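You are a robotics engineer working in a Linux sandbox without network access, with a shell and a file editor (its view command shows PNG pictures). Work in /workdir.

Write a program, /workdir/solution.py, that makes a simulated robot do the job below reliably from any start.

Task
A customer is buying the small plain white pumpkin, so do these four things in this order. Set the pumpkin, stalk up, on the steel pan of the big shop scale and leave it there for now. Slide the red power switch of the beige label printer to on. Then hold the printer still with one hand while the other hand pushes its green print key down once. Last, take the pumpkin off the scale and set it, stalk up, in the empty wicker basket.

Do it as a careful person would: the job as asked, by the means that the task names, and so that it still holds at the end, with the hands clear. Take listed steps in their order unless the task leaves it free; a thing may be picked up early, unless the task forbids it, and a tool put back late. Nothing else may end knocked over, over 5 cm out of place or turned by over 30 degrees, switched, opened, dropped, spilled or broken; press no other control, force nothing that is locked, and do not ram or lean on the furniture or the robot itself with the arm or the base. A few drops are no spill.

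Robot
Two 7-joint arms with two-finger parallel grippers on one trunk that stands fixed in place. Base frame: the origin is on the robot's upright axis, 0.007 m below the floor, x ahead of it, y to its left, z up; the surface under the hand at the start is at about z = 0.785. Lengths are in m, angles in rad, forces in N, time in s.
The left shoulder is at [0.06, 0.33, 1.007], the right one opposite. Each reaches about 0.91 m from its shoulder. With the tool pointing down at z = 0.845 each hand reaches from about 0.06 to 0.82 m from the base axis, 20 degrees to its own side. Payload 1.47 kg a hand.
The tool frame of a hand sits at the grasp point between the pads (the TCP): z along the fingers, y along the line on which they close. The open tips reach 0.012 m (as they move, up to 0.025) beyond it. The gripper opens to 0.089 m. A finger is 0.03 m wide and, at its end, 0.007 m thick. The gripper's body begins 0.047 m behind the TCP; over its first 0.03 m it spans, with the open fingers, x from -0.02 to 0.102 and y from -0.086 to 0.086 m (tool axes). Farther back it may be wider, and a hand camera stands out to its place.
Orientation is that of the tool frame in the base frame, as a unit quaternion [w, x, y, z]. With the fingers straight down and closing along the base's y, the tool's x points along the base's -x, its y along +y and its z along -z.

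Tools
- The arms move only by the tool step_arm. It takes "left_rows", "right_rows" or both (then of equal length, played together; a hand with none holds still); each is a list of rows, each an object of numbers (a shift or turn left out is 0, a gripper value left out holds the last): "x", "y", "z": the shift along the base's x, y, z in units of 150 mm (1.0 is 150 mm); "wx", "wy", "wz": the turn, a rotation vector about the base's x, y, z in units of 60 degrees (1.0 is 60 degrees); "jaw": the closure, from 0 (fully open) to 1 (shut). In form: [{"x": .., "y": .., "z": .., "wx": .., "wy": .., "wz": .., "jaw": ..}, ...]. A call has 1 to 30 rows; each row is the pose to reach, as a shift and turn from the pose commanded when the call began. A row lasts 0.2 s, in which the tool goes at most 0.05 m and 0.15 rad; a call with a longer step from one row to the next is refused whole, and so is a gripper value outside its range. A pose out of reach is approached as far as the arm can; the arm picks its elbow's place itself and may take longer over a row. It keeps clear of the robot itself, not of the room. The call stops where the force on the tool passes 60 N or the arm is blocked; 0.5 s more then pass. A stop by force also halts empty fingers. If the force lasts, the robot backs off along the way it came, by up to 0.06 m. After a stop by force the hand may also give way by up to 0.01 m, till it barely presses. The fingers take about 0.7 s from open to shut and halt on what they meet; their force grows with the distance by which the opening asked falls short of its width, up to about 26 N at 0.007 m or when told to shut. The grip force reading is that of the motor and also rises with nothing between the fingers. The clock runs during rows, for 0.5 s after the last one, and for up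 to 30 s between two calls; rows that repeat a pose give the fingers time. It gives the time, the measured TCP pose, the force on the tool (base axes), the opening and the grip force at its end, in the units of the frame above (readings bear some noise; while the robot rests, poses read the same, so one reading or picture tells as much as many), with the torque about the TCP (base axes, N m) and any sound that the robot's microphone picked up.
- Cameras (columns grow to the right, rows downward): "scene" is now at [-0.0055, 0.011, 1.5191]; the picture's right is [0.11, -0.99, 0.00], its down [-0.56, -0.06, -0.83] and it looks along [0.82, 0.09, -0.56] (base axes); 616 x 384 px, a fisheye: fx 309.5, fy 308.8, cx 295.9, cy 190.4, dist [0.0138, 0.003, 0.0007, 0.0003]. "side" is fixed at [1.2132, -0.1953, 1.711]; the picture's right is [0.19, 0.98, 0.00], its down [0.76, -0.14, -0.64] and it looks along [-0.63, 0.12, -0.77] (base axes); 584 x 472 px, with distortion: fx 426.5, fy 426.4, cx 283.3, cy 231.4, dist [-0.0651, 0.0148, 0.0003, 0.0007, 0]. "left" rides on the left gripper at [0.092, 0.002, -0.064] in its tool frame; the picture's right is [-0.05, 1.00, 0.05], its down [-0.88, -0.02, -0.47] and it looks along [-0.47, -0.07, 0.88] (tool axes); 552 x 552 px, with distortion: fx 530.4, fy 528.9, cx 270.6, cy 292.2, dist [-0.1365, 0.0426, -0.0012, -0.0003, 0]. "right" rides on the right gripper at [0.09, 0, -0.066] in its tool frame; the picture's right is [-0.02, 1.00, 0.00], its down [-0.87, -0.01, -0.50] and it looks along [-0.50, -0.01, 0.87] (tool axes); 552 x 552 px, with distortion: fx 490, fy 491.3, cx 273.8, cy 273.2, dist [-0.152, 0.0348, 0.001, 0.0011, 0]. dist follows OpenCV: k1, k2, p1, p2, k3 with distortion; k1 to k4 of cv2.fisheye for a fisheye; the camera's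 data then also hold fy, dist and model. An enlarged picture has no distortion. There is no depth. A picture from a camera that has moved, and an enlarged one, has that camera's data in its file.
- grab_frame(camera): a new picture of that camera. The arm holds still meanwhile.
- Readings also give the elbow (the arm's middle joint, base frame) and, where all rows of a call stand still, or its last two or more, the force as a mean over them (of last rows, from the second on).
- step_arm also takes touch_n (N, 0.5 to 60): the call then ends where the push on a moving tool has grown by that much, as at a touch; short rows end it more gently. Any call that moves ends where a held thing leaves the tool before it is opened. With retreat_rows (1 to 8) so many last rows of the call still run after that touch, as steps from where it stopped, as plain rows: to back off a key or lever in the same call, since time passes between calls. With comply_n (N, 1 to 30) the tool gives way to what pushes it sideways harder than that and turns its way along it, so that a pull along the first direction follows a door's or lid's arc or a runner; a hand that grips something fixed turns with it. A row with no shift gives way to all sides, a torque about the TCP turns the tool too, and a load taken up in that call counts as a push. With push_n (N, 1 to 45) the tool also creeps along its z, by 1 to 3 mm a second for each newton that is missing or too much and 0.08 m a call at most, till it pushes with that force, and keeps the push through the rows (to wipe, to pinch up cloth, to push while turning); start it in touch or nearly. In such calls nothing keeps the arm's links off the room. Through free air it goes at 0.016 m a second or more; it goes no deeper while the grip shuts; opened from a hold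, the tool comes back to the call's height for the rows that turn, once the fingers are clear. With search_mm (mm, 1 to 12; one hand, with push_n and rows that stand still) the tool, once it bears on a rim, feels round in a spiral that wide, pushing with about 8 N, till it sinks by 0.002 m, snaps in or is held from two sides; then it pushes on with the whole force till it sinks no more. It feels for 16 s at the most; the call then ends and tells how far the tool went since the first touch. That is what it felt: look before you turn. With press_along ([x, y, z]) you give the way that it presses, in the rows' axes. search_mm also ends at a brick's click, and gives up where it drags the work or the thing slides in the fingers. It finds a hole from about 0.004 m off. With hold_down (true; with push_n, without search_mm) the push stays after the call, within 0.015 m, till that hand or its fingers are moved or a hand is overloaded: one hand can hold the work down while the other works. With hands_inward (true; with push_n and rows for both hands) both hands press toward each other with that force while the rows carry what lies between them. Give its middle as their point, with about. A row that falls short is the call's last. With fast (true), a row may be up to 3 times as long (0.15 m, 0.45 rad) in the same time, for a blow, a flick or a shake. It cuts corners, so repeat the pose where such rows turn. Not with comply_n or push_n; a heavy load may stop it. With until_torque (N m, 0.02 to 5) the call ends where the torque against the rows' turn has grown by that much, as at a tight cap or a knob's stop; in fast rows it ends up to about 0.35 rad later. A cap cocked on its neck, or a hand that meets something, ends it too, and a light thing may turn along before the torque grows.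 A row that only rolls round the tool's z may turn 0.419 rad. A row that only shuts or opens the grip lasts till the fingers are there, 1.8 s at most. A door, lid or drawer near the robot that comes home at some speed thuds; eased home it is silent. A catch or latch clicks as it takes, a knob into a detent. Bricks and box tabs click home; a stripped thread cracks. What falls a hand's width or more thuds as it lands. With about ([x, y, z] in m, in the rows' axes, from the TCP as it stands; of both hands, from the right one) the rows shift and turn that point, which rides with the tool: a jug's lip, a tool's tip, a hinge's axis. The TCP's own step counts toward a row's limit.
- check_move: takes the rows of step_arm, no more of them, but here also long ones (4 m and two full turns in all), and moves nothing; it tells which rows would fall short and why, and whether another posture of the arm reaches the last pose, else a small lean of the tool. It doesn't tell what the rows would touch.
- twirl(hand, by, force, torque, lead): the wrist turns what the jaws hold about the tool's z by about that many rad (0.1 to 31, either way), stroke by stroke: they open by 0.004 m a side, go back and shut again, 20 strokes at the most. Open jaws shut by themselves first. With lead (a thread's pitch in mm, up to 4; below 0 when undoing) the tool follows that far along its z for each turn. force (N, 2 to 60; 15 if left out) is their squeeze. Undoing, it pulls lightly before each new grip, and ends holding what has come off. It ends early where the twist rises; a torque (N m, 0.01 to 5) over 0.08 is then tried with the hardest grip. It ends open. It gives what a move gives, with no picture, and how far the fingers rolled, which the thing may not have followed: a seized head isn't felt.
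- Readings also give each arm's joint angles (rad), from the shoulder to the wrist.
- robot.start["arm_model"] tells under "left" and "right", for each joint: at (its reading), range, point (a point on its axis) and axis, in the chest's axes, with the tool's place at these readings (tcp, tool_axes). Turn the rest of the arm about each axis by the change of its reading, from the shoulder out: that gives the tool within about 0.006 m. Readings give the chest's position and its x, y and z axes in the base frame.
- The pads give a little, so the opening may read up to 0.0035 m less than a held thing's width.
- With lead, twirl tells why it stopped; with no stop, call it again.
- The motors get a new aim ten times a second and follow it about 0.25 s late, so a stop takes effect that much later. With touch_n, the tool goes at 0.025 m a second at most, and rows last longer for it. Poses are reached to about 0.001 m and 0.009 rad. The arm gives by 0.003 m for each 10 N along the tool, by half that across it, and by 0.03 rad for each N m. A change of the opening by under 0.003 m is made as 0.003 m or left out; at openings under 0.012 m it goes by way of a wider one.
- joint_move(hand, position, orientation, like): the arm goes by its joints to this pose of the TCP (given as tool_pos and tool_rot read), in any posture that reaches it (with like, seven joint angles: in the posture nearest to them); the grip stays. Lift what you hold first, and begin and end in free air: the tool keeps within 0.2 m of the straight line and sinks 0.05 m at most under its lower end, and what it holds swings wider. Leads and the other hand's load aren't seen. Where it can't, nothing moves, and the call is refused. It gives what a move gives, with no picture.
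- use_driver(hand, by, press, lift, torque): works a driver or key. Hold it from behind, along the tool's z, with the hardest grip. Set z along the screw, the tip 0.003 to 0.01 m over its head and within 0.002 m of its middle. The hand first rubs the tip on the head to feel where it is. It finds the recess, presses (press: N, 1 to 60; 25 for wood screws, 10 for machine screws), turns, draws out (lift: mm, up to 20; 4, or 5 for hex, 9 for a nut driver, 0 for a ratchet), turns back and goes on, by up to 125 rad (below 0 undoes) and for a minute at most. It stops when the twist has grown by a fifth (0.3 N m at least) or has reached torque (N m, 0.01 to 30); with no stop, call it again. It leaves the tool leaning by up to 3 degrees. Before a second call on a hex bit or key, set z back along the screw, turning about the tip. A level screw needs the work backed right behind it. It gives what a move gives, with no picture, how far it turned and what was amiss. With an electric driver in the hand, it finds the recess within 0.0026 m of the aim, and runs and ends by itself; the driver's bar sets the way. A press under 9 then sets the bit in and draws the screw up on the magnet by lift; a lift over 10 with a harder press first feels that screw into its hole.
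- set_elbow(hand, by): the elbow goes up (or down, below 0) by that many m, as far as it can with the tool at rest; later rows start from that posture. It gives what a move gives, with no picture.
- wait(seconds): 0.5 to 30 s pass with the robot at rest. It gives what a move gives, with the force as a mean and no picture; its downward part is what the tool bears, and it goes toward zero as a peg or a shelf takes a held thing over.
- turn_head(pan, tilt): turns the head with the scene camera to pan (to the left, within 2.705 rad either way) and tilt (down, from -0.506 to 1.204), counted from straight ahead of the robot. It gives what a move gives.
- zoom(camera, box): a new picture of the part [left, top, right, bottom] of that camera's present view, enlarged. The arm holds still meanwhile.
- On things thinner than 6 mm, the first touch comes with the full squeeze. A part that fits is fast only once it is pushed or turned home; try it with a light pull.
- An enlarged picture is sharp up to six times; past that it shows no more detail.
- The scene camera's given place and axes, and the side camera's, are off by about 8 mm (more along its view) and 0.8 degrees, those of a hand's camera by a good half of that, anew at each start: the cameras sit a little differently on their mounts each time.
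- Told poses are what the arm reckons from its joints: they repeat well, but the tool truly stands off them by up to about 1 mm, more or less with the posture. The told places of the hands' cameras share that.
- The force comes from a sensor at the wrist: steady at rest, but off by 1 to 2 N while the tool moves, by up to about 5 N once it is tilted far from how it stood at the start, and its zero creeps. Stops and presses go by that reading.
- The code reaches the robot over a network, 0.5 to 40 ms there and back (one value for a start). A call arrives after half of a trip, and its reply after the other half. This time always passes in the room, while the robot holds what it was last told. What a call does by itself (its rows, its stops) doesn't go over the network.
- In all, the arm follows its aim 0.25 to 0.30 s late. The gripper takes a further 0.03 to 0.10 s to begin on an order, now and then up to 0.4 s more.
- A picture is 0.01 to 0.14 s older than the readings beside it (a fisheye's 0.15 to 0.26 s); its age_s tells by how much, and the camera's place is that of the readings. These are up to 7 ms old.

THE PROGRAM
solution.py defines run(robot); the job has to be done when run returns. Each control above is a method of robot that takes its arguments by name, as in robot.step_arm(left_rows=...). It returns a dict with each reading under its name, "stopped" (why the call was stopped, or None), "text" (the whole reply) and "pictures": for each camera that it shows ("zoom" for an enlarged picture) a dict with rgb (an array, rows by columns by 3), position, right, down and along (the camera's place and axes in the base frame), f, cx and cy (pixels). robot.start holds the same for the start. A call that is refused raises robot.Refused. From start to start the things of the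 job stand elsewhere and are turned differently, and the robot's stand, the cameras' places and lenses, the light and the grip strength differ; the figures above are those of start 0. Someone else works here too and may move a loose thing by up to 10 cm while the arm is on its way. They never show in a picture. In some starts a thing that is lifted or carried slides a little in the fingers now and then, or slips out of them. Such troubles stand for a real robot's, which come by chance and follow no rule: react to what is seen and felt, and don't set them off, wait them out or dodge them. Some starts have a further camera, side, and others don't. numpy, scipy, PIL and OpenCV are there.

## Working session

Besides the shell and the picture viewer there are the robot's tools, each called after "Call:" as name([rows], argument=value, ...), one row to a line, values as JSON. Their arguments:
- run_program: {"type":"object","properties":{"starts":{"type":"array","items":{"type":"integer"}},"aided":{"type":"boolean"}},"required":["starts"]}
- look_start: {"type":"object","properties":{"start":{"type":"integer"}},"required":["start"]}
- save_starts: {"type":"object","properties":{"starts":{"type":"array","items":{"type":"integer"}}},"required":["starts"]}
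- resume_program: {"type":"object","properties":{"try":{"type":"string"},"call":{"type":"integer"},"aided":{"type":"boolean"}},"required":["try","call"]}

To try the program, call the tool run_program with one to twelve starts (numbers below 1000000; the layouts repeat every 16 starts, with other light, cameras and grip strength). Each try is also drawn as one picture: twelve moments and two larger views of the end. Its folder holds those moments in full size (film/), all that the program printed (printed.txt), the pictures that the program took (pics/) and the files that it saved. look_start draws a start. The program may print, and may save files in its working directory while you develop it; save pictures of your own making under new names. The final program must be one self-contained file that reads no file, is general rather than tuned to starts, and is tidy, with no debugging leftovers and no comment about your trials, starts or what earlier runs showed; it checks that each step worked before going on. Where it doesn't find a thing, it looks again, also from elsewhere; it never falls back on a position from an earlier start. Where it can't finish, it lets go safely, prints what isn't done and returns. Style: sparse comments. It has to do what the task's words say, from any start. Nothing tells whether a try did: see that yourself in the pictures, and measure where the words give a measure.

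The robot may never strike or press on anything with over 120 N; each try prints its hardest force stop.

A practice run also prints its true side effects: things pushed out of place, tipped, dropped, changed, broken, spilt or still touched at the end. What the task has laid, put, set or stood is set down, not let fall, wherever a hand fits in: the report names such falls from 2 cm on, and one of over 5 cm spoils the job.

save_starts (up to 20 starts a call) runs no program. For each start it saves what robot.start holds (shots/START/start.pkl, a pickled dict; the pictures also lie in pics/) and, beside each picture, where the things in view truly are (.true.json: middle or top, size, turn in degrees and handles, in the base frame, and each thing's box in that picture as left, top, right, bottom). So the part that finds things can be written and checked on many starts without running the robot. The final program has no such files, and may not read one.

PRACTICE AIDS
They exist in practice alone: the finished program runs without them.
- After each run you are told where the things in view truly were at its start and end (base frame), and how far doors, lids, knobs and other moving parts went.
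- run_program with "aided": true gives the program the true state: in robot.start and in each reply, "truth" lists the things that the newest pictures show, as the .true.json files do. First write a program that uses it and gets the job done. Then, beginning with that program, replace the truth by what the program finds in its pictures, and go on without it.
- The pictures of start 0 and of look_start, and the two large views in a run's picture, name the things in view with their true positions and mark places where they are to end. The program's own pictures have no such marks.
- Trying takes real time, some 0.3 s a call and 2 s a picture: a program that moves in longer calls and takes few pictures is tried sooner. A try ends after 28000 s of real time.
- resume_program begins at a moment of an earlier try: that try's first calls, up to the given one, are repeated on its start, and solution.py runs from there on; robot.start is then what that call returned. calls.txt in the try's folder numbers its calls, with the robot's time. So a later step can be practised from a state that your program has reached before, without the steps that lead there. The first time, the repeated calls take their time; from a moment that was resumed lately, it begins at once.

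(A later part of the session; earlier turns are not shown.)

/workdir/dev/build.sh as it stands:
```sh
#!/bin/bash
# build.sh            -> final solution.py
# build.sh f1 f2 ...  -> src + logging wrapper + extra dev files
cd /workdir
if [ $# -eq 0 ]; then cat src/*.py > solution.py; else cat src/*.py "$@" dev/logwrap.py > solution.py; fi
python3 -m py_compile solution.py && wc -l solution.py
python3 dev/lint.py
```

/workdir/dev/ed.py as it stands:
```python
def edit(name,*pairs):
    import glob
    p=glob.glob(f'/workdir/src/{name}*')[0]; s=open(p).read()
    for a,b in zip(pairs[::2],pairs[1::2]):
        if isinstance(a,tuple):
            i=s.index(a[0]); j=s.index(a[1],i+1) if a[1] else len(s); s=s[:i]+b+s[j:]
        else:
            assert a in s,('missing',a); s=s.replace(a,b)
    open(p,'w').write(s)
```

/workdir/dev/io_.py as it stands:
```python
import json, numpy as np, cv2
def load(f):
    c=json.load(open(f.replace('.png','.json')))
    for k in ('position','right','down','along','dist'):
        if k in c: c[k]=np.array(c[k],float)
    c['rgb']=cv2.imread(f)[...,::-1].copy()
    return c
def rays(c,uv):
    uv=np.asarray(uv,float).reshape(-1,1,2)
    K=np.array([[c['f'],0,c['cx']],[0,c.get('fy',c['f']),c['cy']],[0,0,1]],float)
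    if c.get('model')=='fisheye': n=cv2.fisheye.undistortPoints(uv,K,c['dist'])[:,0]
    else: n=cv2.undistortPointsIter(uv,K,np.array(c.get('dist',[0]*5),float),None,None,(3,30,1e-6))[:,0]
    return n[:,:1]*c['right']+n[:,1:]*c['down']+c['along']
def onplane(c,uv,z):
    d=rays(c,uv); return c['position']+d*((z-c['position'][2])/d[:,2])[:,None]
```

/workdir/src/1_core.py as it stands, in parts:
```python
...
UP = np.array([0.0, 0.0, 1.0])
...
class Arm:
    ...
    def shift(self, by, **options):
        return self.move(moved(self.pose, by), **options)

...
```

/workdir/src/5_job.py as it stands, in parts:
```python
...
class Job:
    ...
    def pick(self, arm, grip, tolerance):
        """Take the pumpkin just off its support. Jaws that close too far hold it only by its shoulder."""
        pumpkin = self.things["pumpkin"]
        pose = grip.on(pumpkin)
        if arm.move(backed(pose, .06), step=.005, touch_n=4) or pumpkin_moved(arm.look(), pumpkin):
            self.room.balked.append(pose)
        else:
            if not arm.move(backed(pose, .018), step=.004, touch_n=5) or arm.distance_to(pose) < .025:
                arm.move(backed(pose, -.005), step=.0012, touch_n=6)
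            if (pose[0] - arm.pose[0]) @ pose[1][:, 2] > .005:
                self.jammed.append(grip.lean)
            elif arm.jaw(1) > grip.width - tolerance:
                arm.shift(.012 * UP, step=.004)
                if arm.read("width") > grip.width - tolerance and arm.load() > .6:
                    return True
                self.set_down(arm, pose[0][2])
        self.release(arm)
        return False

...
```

```bash
cd /workdir && cat src/4_room.py; cat dev/trace.py; cat dev/tr.sh; dev/build.sh dev/trace.py
```

```text
# ---------------------------------------------------------------- planning

def walls(inner, outer, bottom, top):
    (a, b), (c, d) = inner, outer
    return [((x0, y0, bottom), (x1, y1, top))
            for x0, x1, y0, y1 in ((a, c, -d, d), (-c, -a, -d, d), (-c, c, b, d), (-c, c, -d, -b))]


# The known things as boxes (low corner, high corner) at size 1.
BOXES = {
    "counter": [((-2, -2, -1), (2, 2, 0))],
    "scale": [((-.198, -.155, 0), (.13, .155, .072)), ((-.125, -.155, 0), (.13, .155, PAN_TOP)),
              ((.11, -.12, 0), (.25, .12, .5))],
    "basket": walls((.097, .142), (.12, .165), 0, .06) + walls((.105, .151), (.128, .172), .06, .123),
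    "printer": [((-.103, -.061, 0), (.07, .061, PRINTER_TOP)), ((-.103, -.061, 0), (-.008, .061, .083)),
                ((-.026, -.018, 0), (-.014, .018, .098)), ((.07, -.02, 0), (.1, .02, .05)),
                ((.031, .0135, 0), (.057, .046, KEY[2])), ((.033, -.05, 0), (.055, -.023, SWITCH[2]))],
    "pumpkin": [((-.048, -.048, 0), (.048, .048, .075))]}


class Room:
    """The things of the job, and everything else that the hands must keep clear of."""

    def __init__(self, relief, **things):
        self.things = dict(things, counter=Thing(relief.corner * UP))
        self.corner, self.voxel, self.counter = relief.corner, 2 * relief.CELL, relief.corner[2]
        self.top = relief.skyline()
        flat = ndimage.distance_transform_edt(abs(self.top[..., 2] - self.counter) < .006) * relief.CELL > .075
        self.bare = (self.top * [1, 1, 0] + self.counter * UP)[::12, ::12][flat[::12, ::12]]
        self.beside, self.free, self.balked = np.inf, None, []
        self.cut_out(things)

    def cut_out(self, things):
        """Take known things out of the skyline, and measure the free space round the rest."""
        for name, thing in things.items():
            local = thing.local(self.top)[..., :2]
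            low, high = np.min(BOXES[name], (0, 1))[:2], np.max(BOXES[name], (0, 1))[:2]
            self.beside = np.minimum(self.beside, np.linalg.norm(local - np.clip(local, low, high), axis=2))
        height = (self.top[..., 2] - self.counter) * (self.beside > .018)
        height = np.where(self.beside < .05, ndimage.grey_opening(height, 7), ndimage.grey_opening(height, 3))
        tall = ndimage.maximum_filter(ndimage.grey_opening(height * (height > .16), 5), 5)
        height = np.maximum(height, tall)[::2, ::2]
        levels = np.arange(80, dtype=np.float32) * self.voxel
        self.free = np.ones((*height.shape, len(levels)), np.float32)
        for level in levels[levels <= height.max()]:
            aside = cv2.distanceTransform(np.uint8(height < max(level, .012)), cv2.DIST_L2, cv2.DIST_MASK_PRECISE)
            self.free = np.minimum(self.free, np.hypot(self.voxel * aside[..., None], levels - level))

    def put(self, name, thing):
        self.things[name] = thing
        if self.gap_at(thing.at(.025 * UP), ignoring=self.things) < .001:
            self.cut_out({name: thing})

    def clearance(self, balls, above=-np.inf, ignoring=()):
        """The least gap around each set of balls; what reaches no higher than above doesn't count."""
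        centres = balls[..., :3]
        cells = np.moveaxis((centres - self.corner) / self.voxel, -1, 0)
        gap = ndimage.map_coordinates(self.free, cells, order=1, mode="nearest")
        for name, thing in self.things.items():
            local = thing.local(centres)
            for low, high in BOXES[name] if name not in ignoring else ():
                if thing.at(high)[2] > above:
                    gap = np.minimum(gap, thing.size * np.linalg.norm(local - np.clip(local, low, high), axis=-1))
        return (gap - balls[..., 3]).min(-1)

    def gap_at(self, points, ignoring=("counter", "pumpkin")):
        return self.clearance(np.insert(np.atleast_2d(points), 3, 0, axis=1), ignoring=ignoring)

    def wariness(self, poses):
        """A cost for poses like those that a hand didn't get to before."""
        return sum(3 * (np.linalg.norm(poses[0] - place, axis=1) < .02) * ((poses[1] * rot).sum((1, 2)) > 2.9)
                   for place, rot in self.balked)

    def route(self, chain, start, end, hand, margin, other, ignoring=()):
        """Poses from above start to above end that keep margin from the room and clear of the other arm."""
        spin = np.subtract(*chain.bearing(end)) - np.subtract(*chain.bearing(start))
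        tip, shift = turn_between(start[1], yawed(-spin) @ end[1]), end[0] - start[0]
        shares = np.linspace(0, 1, 4 + int(max(np.linalg.norm(shift) / .03, np.linalg.norm([*tip, spin]) / .11)))
        rots = np.array([yawed(share * spin) @ turn(share * tip) @ start[1] for share in shares])
        rises, paths = np.arange(0, .45, .01), []
        for bow in (0, .07, -.07, .14, -.14, .22, -.22):
            aside = bow * yawed(heading(shift))[:, 1]
            places = start[0] + np.outer(shares, shift) + np.outer(4 * shares * (1 - shares), aside)
            balls = placed(hand, (places + rises[:, None, None] * UP, rots))
            clear = self.clearance(balls, ignoring=ignoring) > margin
            if clear[-1].all():
                z = places[:, 2] + ndimage.maximum_filter1d(rises[np.argmax(clear, 0)], 3)
                places[:, 2] = np.minimum(np.maximum.accumulate(z), np.maximum.accumulate(z[::-1])[::-1])
                paths.append((abs(bow) + places[:, 2].max() + places[:, 2].mean(), list(zip(places, rots))))
        for _, path in sorted(paths, key=lambda item: item[0]):
            if all(self.admits(chain, pose, hand, other) for pose in [end] + path[::-1]):
                return path
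        return None

    def admits(self, chain, pose, hand, other):
        q = chain.posture(pose)
        if q is None:
            return False
        balls = chain.balls(q, hand)
        return gap_between(balls, other) > .01 and self.clearance(balls[-5:]) > .01


# A wide pumpkin fits the jaws only with their line leaning: its width at size 1 for each lean.
JAW_SPAN = .0888
WIDTHS = {-30: .0864, -20: .0875, -10: .0868, 0: .0865, 10: .0865,
          16: .0861, 22: .0856, 26: .0842, 30: .0835, 33: .0822, 36: .0802}
TILTS = (-28, -18, -10, 0, 10, 18, 27, 36)
APPROACH = .09

# Stood on its edge like this, the pumpkin rolls toward its base.
ON_EDGE, ROLL_OUT = turn([1.35, 0, 0]), .06


def righted(pumpkin):
    """The pumpkin turned as far toward stalk up as one hold allows."""
    return pumpkin if pumpkin.upright else replace(pumpkin, axes=np.eye(3) if pumpkin.tilt < 1.7 else ON_EDGE)


def placings_at(pumpkin, feet, centre, spread):
    """The pumpkin at each of these feet and turned every way; the nearer to centre, the better."""
    return [replace(pumpkin, foot=foot, axes=yawed(yaw) @ pumpkin.axes, fit=-(apart(foot, centre) / spread) ** 2)
            for foot in feet for yaw in np.arange(24) * np.pi / 12]


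class Grip:
    """A way to hold the pumpkin: the lean of the jaws' line, the side that the hand comes from, and its tilt."""
    lift, margin, climb = .035, .03, .4

    def __init__(self, pumpkin, lean, side, tilt):
        size, self.lean, self.width = pumpkin.size, lean, pumpkin.size * WIDTHS[lean]
        jaws = yawed(np.interp(lean, (10, 30), (0, .14))) @ turn([0, -np.radians(lean), 0])[:, 0]
        level = unit(np.cross(pumpkin.axes[2], jaws))
        self.rot = np.column_stack([jaws, level, np.cross(jaws, level)]) @ pointing(side * np.pi / 2, np.radians(tilt))
        self.offset = side * np.interp(tilt, (-16, 16, 36), (-.005, .005, .003)) * level - (0, .005 * (lean < 0), 0)
        slope = 0
        for placing, least in ((pumpkin, -1), (righted(pumpkin), 0)):
            up = np.cross(jaws, np.cross(placing.axes[2], jaws))
            self.offset += up / (up @ up) * max(self.sunk(placing), least)
            slope = max(slope, np.degrees(abs(np.arcsin(jaws @ placing.axes[2]))))
        self.cost = (8 * shortfall(JAW_SPAN - self.width, -.0002, .0025) + (slope / 25) ** 2
                     + (max(slope - 27, 0) / 3) ** 2 * (1 + abs(tilt) / 36) + .6 * ((tilt - 8) / 20) ** 2)
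        body = (size * ring(.018, 0, 6) - self.offset) @ self.rot
        self.loaded = np.vstack([OPEN_HAND, np.column_stack([body, np.full(6, .034 * size)])])

    def sunk(self, pumpkin):
        """How far the open fingers would reach into what bears the pumpkin."""
        place, rot = self.on(pumpkin)
        return pumpkin.foot[2] + .001 - (place + OPEN_TIPS @ rot.T)[:, 2].min()

    def pose(self, centre, axes):
        return centre + axes @ self.offset, axes @ self.rot

    def on(self, pumpkin):
        return self.pose(pumpkin.centre, pumpkin.axes)


class ShoulderGrip(Grip):
    """A shallow hold from any side, good only for sliding the pumpkin."""
    lift, margin, climb = .004, 0, .015

    def __init__(self, pumpkin, azimuth, tilt):
        self.rot, self.cost, self.loaded = pumpkin.axes.T @ pointing(azimuth, tilt), 4 * tilt ** 2, OPEN_HAND
        self.offset = -.005 * self.rot[:, 2]


def handling_costs(room, arms, grips, placings):
    """For each arm, grip and placing of the pumpkin: how awkward it is to take or leave it there."""
    centres, axes = np.array([p.centre for p in placings]), np.array([p.axes for p in placings])
    swept = np.vstack([OPEN_HAND - (0, 0, back, 0) for back in np.arange(0, APPROACH + .01, .03)])
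    floor, costs = placings[0].foot[2], np.zeros((len(arms), len(grips), len(placings)))
    for i, grip in enumerate(grips):
        pose = grip.pose(centres, axes)
        costs[:, i] = [np.max([arm.chain.strain(p) for p in (pose, moved(pose, .05 * UP), backed(pose, APPROACH))], 0)
                       for arm in arms]
        costs[:, i] += shortfall((placed(PALM, pose) @ [0, 0, 1, -1]).min(1) - floor, .006, .015) + room.wariness(pose)
        near = np.isfinite(costs[:, i]).any(0)
        gap = room.clearance(placed(swept, (pose[0][near], pose[1][near])), floor + .012, ["pumpkin"])
        costs[:, i, near] += 3 * shortfall(gap, -.002, .025)
    return costs


def site_costs(room, arms, grips, site):
    own = np.array([grip.cost for grip in grips])[:, None]
    return handling_costs(room, arms, grips, site) + own - [p.fit for p in site]


def on_the_way(room, arms, grips, site, later_site):
    """The site, with each placing marked down by how awkward it is to go on from there."""
    if not site or not later_site:
        return site
    onward = handling_costs(room, arms, grips, site) + site_costs(room, arms, grips, later_site).min(2, keepdims=True)
    return [replace(p, fit=p.fit - min(cost, 30)) for p, cost in zip(site, onward.min((0, 1)))]


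def transfers(room, arms, grips, pumpkin, site):
    """Ways (arm, grip, placing) to bring the pumpkin to a site, the best first."""
    total = handling_costs(room, arms, grips, [pumpkin]) + site_costs(room, arms, grips, site)
    for _ in range(40):
        a, g, p = np.unravel_index(np.argmin(total), total.shape)
        if np.isinf(total[a, g, p]):
            return
        total[a, g] = np.inf
        yield arms[a], grips[g], site[p]


STANDOFF = .008


@dataclass
class Contact:
    """An arm, the pose at which its shut fingers touch, and the way that they push."""
    arm: Arm
    pose: tuple
    way: np.ndarray
    idle: np.ndarray = None

    @property
    def poised(self):
        return moved(self.pose, -STANDOFF * self.way)

    @property
    def offset(self):
        return self.arm.pose[0] - self.pose[0]

    @property
    def force(self):
        return self.arm.read("force") - self.idle

    @property
    def push(self):
        return -self.force @ self.way

    def advance(self, by):
        """A step along the way and back onto its line, yielding to a strong force from the side."""
        aside, sideways = self.offset - self.offset @ self.way * self.way, self.force + self.push * self.way
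        excess = sideways * max(0, 1 - (3 + .35 * abs(self.push)) / (np.linalg.norm(sideways) + .01))
        return self.arm.shift(by * self.way - aside + .0003 * excess)

    def ease(self, push):
        """A step toward pushing this hard and not at all sideways; True once that holds."""
        excess = self.force + push * self.way
        return np.linalg.norm(excess) < 2.5 or self.arm.shift(.0003 * excess / max(1, np.linalg.norm(excess) / 15))


def fingertip(rot, direction):
    """The part of the shut fingers' end that leads in a direction, from the TCP."""
    corners = SHUT_TIP @ np.swapaxes(rot, -1, -2)
    weights = np.exp(corners @ direction / .001)[..., None]
    return (weights * corners).sum(-2) / weights.sum(-2)


def finger_postures(yaw):
    return np.array([yawed(yaw + azimuth) @ turn([0, -tilt, 0]) @ pointing(roll, 0)
                     for azimuth in np.arange(12) * np.pi / 6 for tilt in (.15, .35, .55, .75)
                     for roll in np.arange(8) * np.pi / 4])


def pressing(rots, spot):
    """Poses that put the shut fingers down on a spot, and their costs."""
    return (spot - fingertip(rots, -UP), rots), rots[:, 2, 1] ** 2 + 1 - rots[:, 2, 2] ** 2, -UP


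def pushing(rots, spot, way):
    """Poses from which the shut fingers, reaching down to a spot, push it a level way; and their costs."""
    lead, sole = fingertip(rots, way), (SHUT_TIP @ rots[:, 2].T).min(0)
    fits = (lead[:, 2] - sole < .007) & (rots[..., 2] @ way > -.01)
    askew = 2 * (rots[..., 0] @ way) * (rots[..., 1] @ way)
    costs = np.where(fits, 2 * askew ** 2 + 1 - rots[:, 2, 2] ** 2, np.inf)
    return (spot - np.column_stack([lead[:, :2], sole]), rots), costs, way


def two_handed(room, arms, holds, push, stroke):
    """The best pair of contacts to hold the printer and work it; best of all, they oppose each other."""
    def usable(arm, poses, costs, way, reach):
        balls = np.concatenate([placed(SHUT_HAND, moved(poses, shift * way)) for shift in (-STANDOFF, reach)], 1)
        costs = (costs + arm.chain.strain(poses) + arm.chain.strain(backed(poses, APPROACH)) + room.wariness(poses)
                 + shortfall(room.clearance(balls, ignoring=["printer"]), .005, .04)
                 + shortfall(room.clearance(placed(SHUT_HAND[:-3], poses)), .004, .012)
                 + shortfall(-(poses[1] @ arm.lens_axis)[:, 2], .6, .8))
        if not reach:
            costs += 2 * shortfall(room.clearance(placed(SHUT_FINGERS, poses), above=panel + .002), .005, .01)
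        return [(costs[i], Contact(arm, (poses[0][i], poses[1][i]), way), balls[i])
                for i in np.argsort(costs)[:120] if costs[i] < 9]

    pairs, panel = [], room.things["printer"].at(PRINTER_TOP * UP)[2]
    for (holder, pusher), hold in itertools.product((arms, arms[::-1]), holds):
        for (a, first, held), (b, second, swept) in itertools.product(usable(holder, *hold, 0),
                                                                      usable(pusher, *push, stroke + .004)):
            spread = holder.side * (backed(first.pose, .27)[0] - backed(second.pose, .27)[0])[1]
            if spread > .08:
                cost = a + b + shortfall(spread, .08, .25) + 3 * shortfall(gap_between(held, swept), .012, .035)
                pairs.append((cost + 10 * first.way @ second.way, first, second))
    for cost, first, second in sorted(pairs, key=lambda pair: pair[0])[:400]:
        q = first.arm.chain.posture(first.pose)
        if cost < np.inf and q is not None and room.admits(second.arm.chain, second.pose, SHUT_HAND,
                                                           first.arm.chain.balls(q, SHUT_HAND)):
            return first, second
    raise Trouble("both hands can't get at the printer")




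import sys as _s
_T = open('trace.txt', 'w')
def _p(*a):
    print(*a, file=_T, flush=True)
def _wrap(cls, name, after):
    f = getattr(cls, name)
    def g(self, *a, **k):
        r = f(self, *a, **k); after(self, r, *a, **k); return r
    setattr(cls, name, g)
def _where():
    f, n = _s._getframe(3), []
    while f:
        if f.f_code.co_name not in ('g', 'move', 'shift', 'go', 'run', '<module>') and 'self' in f.f_locals: n.append(f.f_code.co_name)
        f = f.f_back
    return '<'.join(n[:2])
def _play(self, r, rows, **k):
    t = self.readings['text']; heard = t[t.find('heard'):].split('\n')[0][:40] if 'heard' in t else ''
    _p('%6.1f' % self.readings['clock'], self.name[0], _where(), len(rows), k or '', 'p', self.pose[0], 'F', np.round(self.read('force'), 1), 'w', self.read('width'), 'oF', np.round(self.readings[('left' if self.name == 'right' else 'right') + '_force']), 'j3 %.1f' % self.angles[2], heard, '' if not r else 'TOUCH' if 'as was asked' in r else 'STOP ' + r[:90])
_wrap(Arm, 'play', _play)
def _plan(self, r, *a):
    arm, g, path = r
    _p('PLAN', arm.name, 'lean', getattr(g, 'lean', 'SLIDE'), 'tilt %d' % np.degrees(np.arccos(-g.on(self.things['pumpkin'])[1][2, 2])), 'grasp', g.on(self.things['pumpkin'])[0], 'side %d' % np.sign(g.rot[1, 0]), 'to', path[-1][0], 'endtilt %d' % np.degrees(np.arccos(-path[-1][1][2, 2])), 'top %.3f' % max(p[0][2] for p in path))
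_wrap(Job, 'plan', _plan)
_wrap(Job, 'pumpkin_in', lambda self, r, *a: _p('SEE pumpkin', r and '%s %s yaw %.0f size %.3f fit %.2f' % (r.foot, 't%d' % np.degrees(r.tilt), np.degrees(wrap(heading(r.axes[:, 0]) - 2.88)), r.size, r.fit)))
_wrap(Job, 'printer_in', lambda self, r, v: _p('SEE printer', r and '%s yaw %.1f size %.3f fit %.2f switch %s' % (r.foot, np.degrees(wrap(r.yaw + 1.571)), r.size, r.fit, switch_travel(v, r))))
_pm, _km = printer_moved, pumpkin_moved
def printer_moved(v, p):
    r = _pm(v, p); n = p.fitted(partial(printer_score, v, .003), .001); st = np.concatenate(printer_edges(v, .002, n))
    _p('STANDS', not r, 'share %.2f' % ((st > .08).sum() / max(1, np.count_nonzero(st))), n.at(KEY) - p.at(KEY)); return r
def pumpkin_moved(v, p):
    r = _km(v, p); _p('STANDS pumpkin', not r); return r
_survey = survey
def survey(arms):
    _LOG['relief'] = relief = _survey(arms)
    _LOG['mounts'] = [a.mount.copy() for a in arms]; _LOG['counter'] = relief.corner[2]
    globals()['_relief'] = _LOG.pop('relief')
    return relief
def _rec(self, r):
    relief = _relief
    _p('SURVEY', 'counter %.4f' % relief.corner[2], *['%s %s %.0f %.3f %.2f;' % (n, t.foot[:2], np.degrees(wrap(t.yaw)), t.size, t.fit) for n, t in self.things.items()])
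    h = (self.room.free == 0).sum(2) * self.room.voxel
    a = np.hstack([cv2.resize(relief.skyline()[::-1, ::-1, 2] - relief.corner[2], h.shape[::-1], interpolation=0), h[::-1, ::-1]])
    cv2.imwrite('sky.png', cv2.resize(cv2.applyColorMap(np.uint8(np.clip(a / .3, 0, 1) * 255), cv2.COLORMAP_TURBO), None, fx=2, fy=2, interpolation=0))
_wrap(Job, 'look_around', _rec)
def _pick(self, r, arm, g, tol):
    pose = g.on(self.things['pumpkin']); s = self.things['pumpkin'].size
    _p('PICK', r, 'lean', g.lean, 'tilt %d' % np.degrees(np.arccos(-g.on(self.things['pumpkin'])[1][2, 2])), 'side %d' % np.sign(g.rot[1, 0]), 'size %.3f' % s, 'w/s %.4f' % (arm.read('width') / s), 'off(tool)', np.round(1000 * (arm.pose[0] - pose[0]) @ pose[1], 1), 'grip', arm.read('grip_force'))
_wrap(Job, 'pick', _pick)
_plan0 = Job.plan
def _snap(self, *a):
    def plain(t): return {k: v for k, v in t.__dict__.items() if k != 'centre'}
    D = dict(self.room.__dict__, things={k: plain(t) for k, t in self.things.items()}, free=None)
    _LOG.setdefault('plans', []).append((D, {k: v for k, v in self.readings.items() if k != 'pictures'}, list(self.jammed)))
    _LOG['lenses'] = [(a.lens_place, a.lens_axis) for a in self.arms]
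    return _plan0(self, *a)
Job.plan = _snap
#!/bin/bash
# tr.sh rundirs : the key events of traced runs
for d in "$@"; do echo "== $d"; grep -a 'SEE\|PLAN\|PICK\|STOP\|DROP\|STANDS.*False' $d/trace.txt | cut -c1-${W:-135} | uniq -c | sed 's/^ *1 //'; done
1626 solution.py
```

```bash
cd /workdir/dev && python3 - <<'E'
from ed import edit
edit('5', "arm.shift(.012 * UP, step=.004)", "arm.shift(.015 * UP, step=.005)")
E
cd /workdir && dev/build.sh dev/trace.py; cat dev/logwrap.py; cat dev/off.py | head -80; df -h /workdir | tail -1
```

```text
1626 solution.py


import pickle as _pickle, time as _time, traceback as _tb, sys as _sys
np.set_printoptions(suppress=True, precision=4, linewidth=200)
_LOG = {'looks': []}
_SP = open('spool.pkl', 'wb')
def _spool(x):
    _pickle.dump(x, _SP); _SP.flush()
_keep = Arm.view_of
def _logged_keep(self, picture):
    if hasattr(self, 'lens_place'):
        f = _sys._getframe(2)
        r = {k: v for k, v in self.readings.items() if k not in ('pictures', 'arm_model', 'text')}
        r['tag'] = f.f_back.f_code.co_name + '/' + f.f_code.co_name
        _LOG['looks'].append(_spool((self.name, picture, r)))
    return _keep(self, picture)
Arm.view_of = _logged_keep
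_run = run
def run(robot):
    _LOG['start'] = dict(robot.start)
    try:
        _run(robot)
    except Exception:
        print(_tb.format_exc()[-1500:])
    finally:
        import os, resource
        print('peak MB', resource.getrusage(0).ru_maxrss // 1024, 'cpu %d' % _time.process_time(), file=open('mem.txt', 'w'))
        f = open('spool.pkl', 'rb'); _LOG['looks'] = [_pickle.load(f) for _ in _LOG['looks']]; os.remove('spool.pkl')
        _pickle.dump(_LOG, open('log.pkl', 'wb'))
import sys,glob,pickle,time,os,re
sys.path.insert(0,'/workdir/dev')
from io_ import load
from tab import truth
exec(''.join(open(f).read() for f in sorted(glob.glob('/workdir/src/*.py'))))
def _keep(self,p):
    v=self.view_of(p); self.views.append(v); return v
Arm.keep=_keep
np.set_printoptions(suppress=True,precision=4,linewidth=200)
def alltruth(s):
    T={}
    for k in (s%16+16,s%16,s): T.update(truth(k))
    return T
def offline(d):
    "arms with all views of a run (fingers taken as open unless a log says otherwise)"
    s=int(d.rstrip('/').split('start')[-1])
    if os.path.exists(d+'/log.pkl'):
        L=pickle.load(open(d+'/log.pkl','rb')); rd=L['start']
    else:
        L=None; rd=pickle.load(open(f'/workdir/shots/{s}/start.pkl','rb'))
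    arms=[Arm(None,n,dict(rd)) for n in ('right','left')]
    for a in arms:
        a.views=[]; a.keep(rd['pictures'][a.name])
        if L:
            for n,pic,r in L['looks']:
                if n==a.name: a.readings.update(r); a.keep(pic).tag=r.get('tag')
            continue
        C=a.pose[1].T@a.views[0].told_axes
        for f in sorted(glob.glob(f'{d}/pics/*_{a.name}.png'))[1:]:
            c=load(f); A=np.column_stack([c[k] for k in ('right','down','along')]); R=A@C.T
            a.readings[a.name+'_tool_pos']=c['position']-R@a.lens_place
            a.readings[a.name+'_tool_rot']=np.roll(Rotation.from_matrix(R).as_quat(),1)
            a.keep(c)
    return arms,alltruth(s)
def colour(h,top=.28):
    im=cv2.applyColorMap(np.uint8(np.clip(np.nan_to_num(h)/top*255,0,255)),cv2.COLORMAP_TURBO); im[np.isnan(h)]=128; return im

SURVEYS=sorted(glob.glob('/workdir/runs/00[89]_start*'),key=lambda d:int(d.split('start')[-1])%16)
def cached(d):
    "arms (calibrated), truth, counter z, relief"
    arms,T=offline(d); f=d+'/cache.pkl'
    if not os.path.exists(f):
        keep=[a.views for a in arms]
        for a in arms: a.views=a.views[:7]
        z=calibrate(arms,[v for a in arms for v in a.views],matches); R=Relief([v for a in arms for v in a.views[1:]],z,(.1,-.84),(1.04,.84))
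        D=dict(R.__dict__); D['agreement']=np.float16(D['agreement']); D.pop('views',None)
        pickle.dump((z,[a.mount for a in arms],D),open(f,'wb'))
        for a,k in zip(arms,keep): a.views=k
    z,M,D=pickle.load(open(f,'rb'))
    for a,m in zip(arms,M): a.mount[:]=m
    R=Relief.__new__(Relief); R.__dict__.update(D); R.agreement=np.float32(R.agreement); R.views=[v for a in arms for v in a.views[1:7]]
    return arms,T,z,R
/dev/vda        252G  9.1G   73G  12% /
```

Call:
run_program(starts=[815261,262750,37,120416,345681,901234,456787,678900])

```text
start 815261: the program ran to its end; ended at 472 s after 290 calls; force stops 0; side effects: none; picture: runs/036_start815261/film.png
truly, at the start (base frame, m): white pumpkin middle [0.35, -0.344, 0.744], turned 169.0 degrees; shop scale pan top [0.81, -0.154, 0.813], turned -86.0 degrees; power switch of the label printer middle [0.369, -0.124, 0.794], slid to -0.0 (shut 0.0, open 0.015); label printer middle [0.317, -0.094, 0.75], turned 105.0 degrees; print key middle [0.35, -0.056, 0.793], slid to -0.0 (shut 0.0, open 0.004); basket top [0.347, 0.282, 0.722], turned -86.0 degrees; wicker basket middle [0.347, 0.282, 0.771], turned -86.0 degrees; lid of the label printer middle [0.27, -0.107, 0.79], turned to -0.0 degrees (shut 0.0, open 105.0); rubber stamp middle [0.511, 0.203, 0.751], turned -54.0 degrees; ink pad middle [0.584, 0.115, 0.722], turned -57.0 degrees; lid middle [0.508, -0.528, 0.814], turned -136.0 degrees; order card middle [0.545, -0.048, 0.715], turned -97.0 degrees; sponge middle [0.596, 0.251, 0.73]; lid of the ink pad middle [0.641, 0.152, 0.717], turned to 180.0 degrees (shut 0.0, open 180.0)
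truly, at the end (base frame, m): white pumpkin middle [0.347, 0.283, 0.752], turned -125.0 degrees; shop scale pan top [0.81, -0.154, 0.813], turned -86.0 degrees; power switch of the label printer middle [0.364, -0.108, 0.794], slid to 0.015 (shut 0.0, open 0.015); label printer middle [0.317, -0.093, 0.75], turned 105.0 degrees; print key middle [0.35, -0.055, 0.793], slid to -0.0 (shut 0.0, open 0.004); basket top [0.347, 0.282, 0.722], turned -86.0 degrees; lid middle [0.508, -0.528, 0.814], turned -136.0 degrees; seed tub middle [0.508, -0.528, 0.765], turned -136.0 degrees
truly, parts that move: power switch of the label printer slides from 0 (shut) to 15 (open) mm: -0 at the start, -0 to 15 on the way, 15 at the end; print key slides from 0 (shut) to 4 (open) mm: -0 at the start, -0 to 3.7 on the way, -0 at the end; lid of the label printer turns from 0 (shut) to 105 (open) degrees: -0 at the start, -0 to -0 on the way, -0 at the end; lid of the ink pad turns from 0 (shut) to 180 (open) degrees: 180 at the start, 180 to 180 on the way, 180 at the end; shop scale tare button slides from 0 (shut) to 2 (open) mm: -0 at the start, -0 to -0 on the way, -0 at the end
Done.

start 262750: the program ran to its end; ended at 522 s after 330 calls; force stops 0; side effects: none; picture: runs/036_start262750/film.png
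truly, at the start (base frame, m): white pumpkin middle [0.506, -0.326, 0.822], turned 84.0 degrees; shop scale pan top [0.797, -0.26, 0.898], turned -95.0 degrees; power switch of the label printer middle [0.339, -0.156, 0.876], slid to 0.0 (shut 0.0, open 0.017); label printer middle [0.275, -0.143, 0.828], turned 123.0 degrees; print key middle [0.296, -0.092, 0.875], slid to -0.0 (shut 0.0, open 0.004); basket top [0.359, 0.291, 0.797], turned -95.0 degrees; lid of the label printer middle [0.229, -0.173, 0.872], turned to -0.0 degrees (shut 0.0, open 105.0); flask cup middle [0.514, -0.513, 1.029], turned 91.0 degrees; wicker basket middle [0.359, 0.291, 0.851], turned -95.0 degrees; ink pad middle [0.54, 0.038, 0.796], turned -59.0 degrees; rubber stamp middle [0.53, 0.172, 0.83], turned -52.0 degrees; order card middle [0.524, -0.102, 0.789], turned -106.0 degrees; onion squash middle [0.316, -0.507, 0.857], turned -107.0 degrees; vacuum flask middle [0.514, -0.513, 0.92], turned 91.0 degrees
truly, at the end (base frame, m): white pumpkin middle [0.382, 0.285, 0.83], turned -147.0 degrees; shop scale pan top [0.797, -0.26, 0.898], turned -95.0 degrees; power switch of the label printer middle [0.328, -0.14, 0.876], slid to 0.0166 (shut 0.0, open 0.017); label printer middle [0.273, -0.141, 0.828], turned 124.0 degrees; print key middle [0.294, -0.089, 0.875], slid to -0.0 (shut 0.0, open 0.004); basket top [0.359, 0.291, 0.797], turned -95.0 degrees; flask cup middle [0.514, -0.513, 1.029], turned 91.0 degrees; vacuum flask middle [0.514, -0.513, 0.92], turned 91.0 degrees; onion squash middle [0.316, -0.507, 0.857], turned -107.0 degrees
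truly, parts that move: power switch of the label printer slides from 0 (shut) to 17 (open) mm: 0 at the start, 0 to 16.6 on the way, 16.6 at the end; print key slides from 0 (shut) to 4 (open) mm: -0 at the start, -0 to 4.1 on the way, -0 at the end; lid of the label printer turns from 0 (shut) to 105 (open) degrees: -0 at the start, -0 to -0 on the way, -0 at the end; shop scale tare button slides from 0 (shut) to 2 (open) mm: -0 at the start, -0 to -0 on the way, -0 at the end; lid of the ink pad turns from 0 (shut) to 180 (open) degrees: 180 at the start, 180 to 180 on the way, 180 at the end
Done.

start 37: the program ran to its end; ended at 433 s after 275 calls; force stops 0; side effects: none; picture: runs/036_start37/film.png
truly, at the start (base frame, m): white pumpkin middle [0.57, -0.172, 0.748], turned 150.0 degrees; shop scale pan top [0.845, -0.082, 0.817], turned -85.0 degrees; power switch of the label printer middle [0.403, -0.035, 0.798], slid to -0.0 (shut 0.0, open 0.015); label printer middle [0.351, -0.062, 0.754], turned 163.0 degrees; print key middle [0.336, -0.014, 0.797], slid to -0.0 (shut 0.0, open 0.004); basket top [0.338, 0.381, 0.727], turned -90.0 degrees; rubber stamp middle [0.528, 0.29, 0.756], turned -61.0 degrees; ink pad middle [0.536, 0.152, 0.726], turned -85.0 degrees; lid of the label printer middle [0.336, -0.109, 0.794], turned to -0.0 degrees (shut 0.0, open 105.0); wicker basket middle [0.338, 0.381, 0.775], turned -90.0 degrees; lid of the ink pad middle [0.603, 0.159, 0.721], turned to 180.0 degrees (shut 0.0, open 180.0); sponge middle [0.648, 0.349, 0.734]; order card middle [0.577, 0.015, 0.719], turned -96.0 degrees; enamel mug middle [0.606, 0.462, 0.757], turned -10.0 degrees
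truly, at the end (base frame, m): white pumpkin middle [0.334, 0.379, 0.756], turned 138.0 degrees; shop scale pan top [0.845, -0.082, 0.817], turned -85.0 degrees; power switch of the label printer middle [0.386, -0.029, 0.798], slid to 0.015 (shut 0.0, open 0.015); label printer middle [0.348, -0.061, 0.754], turned 163.0 degrees; print key middle [0.333, -0.013, 0.797], slid to -0.0 (shut 0.0, open 0.004); basket top [0.338, 0.381, 0.727], turned -90.0 degrees; lid middle [0.577, 0.689, 0.819], turned -78.0 degrees
truly, parts that move: power switch of the label printer slides from 0 (shut) to 15 (open) mm: -0 at the start, -0 to 15 on the way, 15 at the end; print key slides from 0 (shut) to 4 (open) mm: -0 at the start, -0 to 3.7 on the way, -0 at the end; lid of the label printer turns from 0 (shut) to 105 (open) degrees: -0 at the start, -0 to -0 on the way, -0 at the end; lid of the ink pad turns from 0 (shut) to 180 (open) degrees: 180 at the start, 180 to 180 on the way, 180 at the end; shop scale tare button slides from 0 (shut) to 2 (open) mm: -0 at the start, -0 to -0 on the way, -0 at the end
Done.

start 120416: the program ran to its end; ended at 489 s after 311 calls; force stops 0; side effects: none; picture: runs/036_start120416/film.png
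truly, at the start (base frame, m): white pumpkin middle [0.413, -0.329, 0.818], turned -29.0 degrees; shop scale pan top [0.831, -0.178, 0.893], turned -90.0 degrees; power switch of the label printer middle [0.428, -0.141, 0.872], slid to 0.0 (shut 0.0, open 0.016); label printer middle [0.38, -0.098, 0.824], turned 93.0 degrees; print key middle [0.423, -0.065, 0.871], slid to -0.0 (shut 0.0, open 0.004); basket top [0.335, 0.287, 0.794], turned 90.0 degrees; lid of the label printer middle [0.326, -0.101, 0.867], turned to -0.0 degrees (shut 0.0, open 105.0); wicker basket middle [0.335, 0.287, 0.847], turned 90.0 degrees; rubber stamp middle [0.563, 0.227, 0.825], turned -35.0 degrees
truly, at the end (base frame, m): white pumpkin middle [0.312, 0.29, 0.826], turned -25.0 degrees; shop scale pan top [0.831, -0.178, 0.893], turned -90.0 degrees; power switch of the label printer middle [0.427, -0.125, 0.872], slid to 0.0164 (shut 0.0, open 0.016); label printer middle [0.38, -0.098, 0.824], turned 93.0 degrees; print key middle [0.423, -0.065, 0.871], slid to -0.0 (shut 0.0, open 0.004); basket top [0.335, 0.287, 0.794], turned 90.0 degrees; acorn squash middle [0.396, -0.552, 0.837], turned -54.0 degrees; lid middle [0.605, 0.661, 0.894], turned -90.0 degrees
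truly, parts that move: power switch of the label printer slides from 0 (shut) to 16 (open) mm: 0 at the start, 0 to 16.4 on the way, 16.4 at the end; print key slides from 0 (shut) to 4 (open) mm: -0 at the start, -0 to 4.1 on the way, -0 at the end; lid of the label printer turns from 0 (shut) to 105 (open) degrees: -0 at the start, -0 to -0 on the way, -0 at the end; shop scale tare button slides from 0 (shut) to 2 (open) mm: -0 at the start, -0 to -0 on the way, -0 at the end; lid of the ink pad turns from 0 (shut) to 180 (open) degrees: 180 at the start, 180 to 180 on the way, 180 at the end
Done.

start 345681: the program ran to its end; ended at 552 s after 339 calls; force stops 0; side effects: none; picture: runs/036_start345681/film.png
truly, at the start (base frame, m): white pumpkin middle [0.514, -0.358, 0.741], turned -121.0 degrees; shop scale pan top [0.84, -0.03, 0.81], turned -84.0 degrees; power switch of the label printer middle [0.432, 0.083, 0.791], slid to -0.0 (shut 0.0, open 0.015); label printer middle [0.375, 0.1, 0.747], turned 119.0 degrees; print key middle [0.398, 0.145, 0.79], slid to -0.0 (shut 0.0, open 0.004); basket top [0.334, 0.401, 0.719], turned -84.0 degrees; lid of the label printer middle [0.332, 0.076, 0.787], turned to -0.0 degrees (shut 0.0, open 105.0); order card middle [0.571, 0.065, 0.712], turned -95.0 degrees; shop scale tare button middle [0.693, -0.102, 0.772], slid to -0.0 (shut 0.0, open 0.002)
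truly, at the end (base frame, m): white pumpkin middle [0.335, 0.401, 0.749], turned -19.0 degrees; shop scale pan top [0.84, -0.03, 0.81], turned -84.0 degrees; power switch of the label printer middle [0.424, 0.097, 0.791], slid to 0.015 (shut 0.0, open 0.015); label printer middle [0.374, 0.1, 0.747], turned 119.0 degrees; print key middle [0.397, 0.145, 0.79], slid to -0.0 (shut 0.0, open 0.004); basket top [0.334, 0.401, 0.719], turned -84.0 degrees; flask cup middle [0.589, -0.533, 0.929], turned 104.0 degrees; lid middle [0.584, 0.715, 0.811], turned -31.0 degrees; vacuum flask middle [0.589, -0.533, 0.83], turned 104.0 degrees
truly, parts that move: power switch of the label printer slides from 0 (shut) to 15 (open) mm: -0 at the start, -0 to 15 on the way, 15 at the end; print key slides from 0 (shut) to 4 (open) mm: -0 at the start, -0 to 3.8 on the way, -0 at the end; lid of the label printer turns from 0 (shut) to 105 (open) degrees: -0 at the start, -0 to -0 on the way, -0 at the end; shop scale tare button slides from 0 (shut) to 2 (open) mm: -0 at the start, -0 to -0 on the way, -0 at the end; lid of the ink pad turns from 0 (shut) to 180 (open) degrees: 180 at the start, 180 to 180 on the way, 180 at the end
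Done.

start 901234: the program ran to its end; ended at 420 s after 264 calls; force stops 0; side effects: none; picture: runs/036_start901234/film.png
truly, at the start (base frame, m): white pumpkin middle [0.458, -0.196, 0.754], turned 92.0 degrees; shop scale pan top [0.777, -0.153, 0.825], turned -89.0 degrees; power switch of the label printer middle [0.235, -0.104, 0.805], slid to 0.0 (shut 0.0, open 0.015); label printer middle [0.275, -0.15, 0.76], turned -94.0 degrees; print key middle [0.23, -0.176, 0.804], slid to -0.0 (shut 0.0, open 0.004); basket top [0.287, 0.234, 0.731], turned -92.0 degrees; onion squash middle [0.497, -0.414, 0.786], turned -94.0 degrees; striped squash middle [0.646, -0.464, 0.761], turned -46.0 degrees; shop scale tare button middle [0.62, -0.214, 0.785], slid to -0.0 (shut 0.0, open 0.002); lid of the label printer middle [0.325, -0.153, 0.801], turned to -0.0 degrees (shut 0.0, open 105.0); acorn squash middle [0.645, -0.595, 0.772], turned 155.0 degrees; price ticket middle [0.659, -0.324, 0.724], turned -9.0 degrees; price ticket middle [0.563, -0.653, 0.724], turned -65.0 degrees
truly, at the end (base frame, m): white pumpkin middle [0.287, 0.234, 0.762], turned -132.0 degrees; shop scale pan top [0.777, -0.153, 0.825], turned -89.0 degrees; power switch of the label printer middle [0.233, -0.124, 0.805], slid to 0.0154 (shut 0.0, open 0.015); label printer middle [0.274, -0.154, 0.76], turned -93.0 degrees; print key middle [0.23, -0.181, 0.804], slid to -0.0 (shut 0.0, open 0.004); lid middle [0.558, 0.634, 0.826], turned -89.0 degrees; seed tub middle [0.558, 0.634, 0.775], turned -89.0 degrees
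truly, parts that move: power switch of the label printer slides from 0 (shut) to 15 (open) mm: 0 at the start, 0 to 15.4 on the way, 15.4 at the end; print key slides from 0 (shut) to 4 (open) mm: -0 at the start, -0 to 3.9 on the way, -0 at the end; shop scale tare button slides from 0 (shut) to 2 (open) mm: -0 at the start, -0 to -0 on the way, -0 at the end; lid of the label printer turns from 0 (shut) to 105 (open) degrees: -0 at the start, -0 to -0 on the way, -0 at the end; lid of the ink pad turns from 0 (shut) to 180 (open) degrees: 180 at the start, 180 to 180 on the way, 180 at the end
Done.

start 456787: the program ran to its end; ended at 492 s after 280 calls; force stops 0; side effects: none; picture: runs/036_start456787/film.png
truly, at the start (base frame, m): white pumpkin middle [0.333, -0.283, 0.744], turned -2.0 degrees; shop scale pan top [0.789, -0.222, 0.813], turned -92.0 degrees; power switch of the label printer middle [0.286, -0.118, 0.794], slid to -0.0 (shut 0.0, open 0.015); label printer middle [0.329, -0.16, 0.749], turned -89.0 degrees; print key middle [0.288, -0.189, 0.793], slid to -0.0 (shut 0.0, open 0.004); basket top [0.351, 0.297, 0.721], turned 88.0 degrees; lid of the label printer middle [0.379, -0.159, 0.79], turned to -0.0 degrees (shut 0.0, open 105.0); ink pad middle [0.526, 0.044, 0.721], turned -135.0 degrees; rubber stamp middle [0.538, 0.16, 0.751], turned -79.0 degrees; lid of the ink pad middle [0.574, -0.005, 0.716], turned to 179.9 degrees (shut 0.0, open 180.0); order card middle [0.533, -0.09, 0.714], turned -103.0 degrees; full label roll middle [0.662, 0.034, 0.742], turned -110.0 degrees; sponge middle [0.623, 0.202, 0.729]; wicker basket middle [0.351, 0.297, 0.771], turned 88.0 degrees; shop scale tare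 button middle [0.632, -0.273, 0.775], slid to -0.0 (shut 0.0, open 0.002)
truly, at the end (base frame, m): white pumpkin middle [0.355, 0.295, 0.751], turned -135.0 degrees; shop scale pan top [0.789, -0.222, 0.813], turned -92.0 degrees; power switch of the label printer middle [0.286, -0.134, 0.794], slid to 0.0152 (shut 0.0, open 0.015); label printer middle [0.329, -0.161, 0.749], turned -88.0 degrees; print key middle [0.288, -0.19, 0.793], slid to -0.0 (shut 0.0, open 0.004); basket top [0.351, 0.297, 0.721], turned 88.0 degrees; lid middle [0.561, 0.597, 0.815], turned -95.0 degrees
truly, parts that move: power switch of the label printer slides from 0 (shut) to 15 (open) mm: -0 at the start, -0 to 15.2 on the way, 15.2 at the end; print key slides from 0 (shut) to 4 (open) mm: -0 at the start, -0 to 3.8 on the way, -0 at the end; lid of the label printer turns from 0 (shut) to 105 (open) degrees: -0 at the start, -0 to -0 on the way, -0 at the end; lid of the ink pad turns from 0 (shut) to 180 (open) degrees: 179.9 at the start, 179.9 to 179.9 on the way, 179.9 at the end; shop scale tare button slides from 0 (shut) to 2 (open) mm: -0 at the start, -0 to -0 on the way, -0 at the end
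Done.

start 678900: the program ran to its end; ended at 457 s after 286 calls; force stops 0; side effects: none; picture: runs/036_start678900/film.png
truly, at the start (base frame, m): white pumpkin middle [0.439, -0.294, 0.741], turned -26.0 degrees; shop scale pan top [0.795, -0.1, 0.809], turned -94.0 degrees; power switch of the label printer middle [0.332, 0.096, 0.79], slid to 0.0 (shut 0.0, open 0.015); label printer middle [0.375, 0.057, 0.746], turned -87.0 degrees; print key middle [0.335, 0.027, 0.789], slid to -0.0 (shut 0.0, open 0.004); basket top [0.396, 0.387, 0.719], turned -94.0 degrees; lid of the label printer middle [0.423, 0.059, 0.786], turned to -0.0 degrees (shut 0.0, open 105.0); flask cup middle [0.685, 0.256, 0.926], turned -140.0 degrees; vacuum flask middle [0.685, 0.256, 0.829], turned -140.0 degrees; ink pad middle [0.561, 0.156, 0.718], turned -102.0 degrees; rubber stamp middle [0.567, 0.281, 0.748], turned -13.0 degrees; wicker basket middle [0.396, 0.387, 0.767], turned -94.0 degrees; order card middle [0.549, 0.037, 0.712], turned -105.0 degrees; lid of the ink pad middle [0.627, 0.141, 0.713], turned to 180.0 degrees (shut 0.0, open 180.0); shop scale tare button middle [0.64, -0.145, 0.771], slid to -0.0 (shut 0.0, open 0.002); sponge middle [0.647, 0.386, 0.727]
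truly, at the end (base frame, m): white pumpkin middle [0.395, 0.36, 0.748], turned -26.0 degrees; shop scale pan top [0.795, -0.1, 0.809], turned -94.0 degrees; power switch of the label printer middle [0.331, 0.077, 0.79], slid to 0.0148 (shut 0.0, open 0.015); label printer middle [0.375, 0.053, 0.746], turned -86.0 degrees; print key middle [0.336, 0.022, 0.789], slid to -0.0 (shut 0.0, open 0.004); basket top [0.396, 0.387, 0.719], turned -94.0 degrees; funnel middle [0.407, -0.487, 0.769], turned 66.0 degrees
truly, parts that move: power switch of the label printer slides from 0 (shut) to 15 (open) mm: 0 at the start, 0 to 14.8 on the way, 14.8 at the end; print key slides from 0 (shut) to 4 (open) mm: -0 at the start, -0 to 3.7 on the way, -0 at the end; lid of the label printer turns from 0 (shut) to 105 (open) degrees: -0 at the start, -0 to -0 on the way, -0 at the end; lid of the ink pad turns from 0 (shut) to 180 (open) degrees: 180 at the start, 180 to 180 on the way, 180 at the end; shop scale tare button slides from 0 (shut) to 2 (open) mm: -0 at the start, -0 to -0 on the way, -0 at the end
Done.
```

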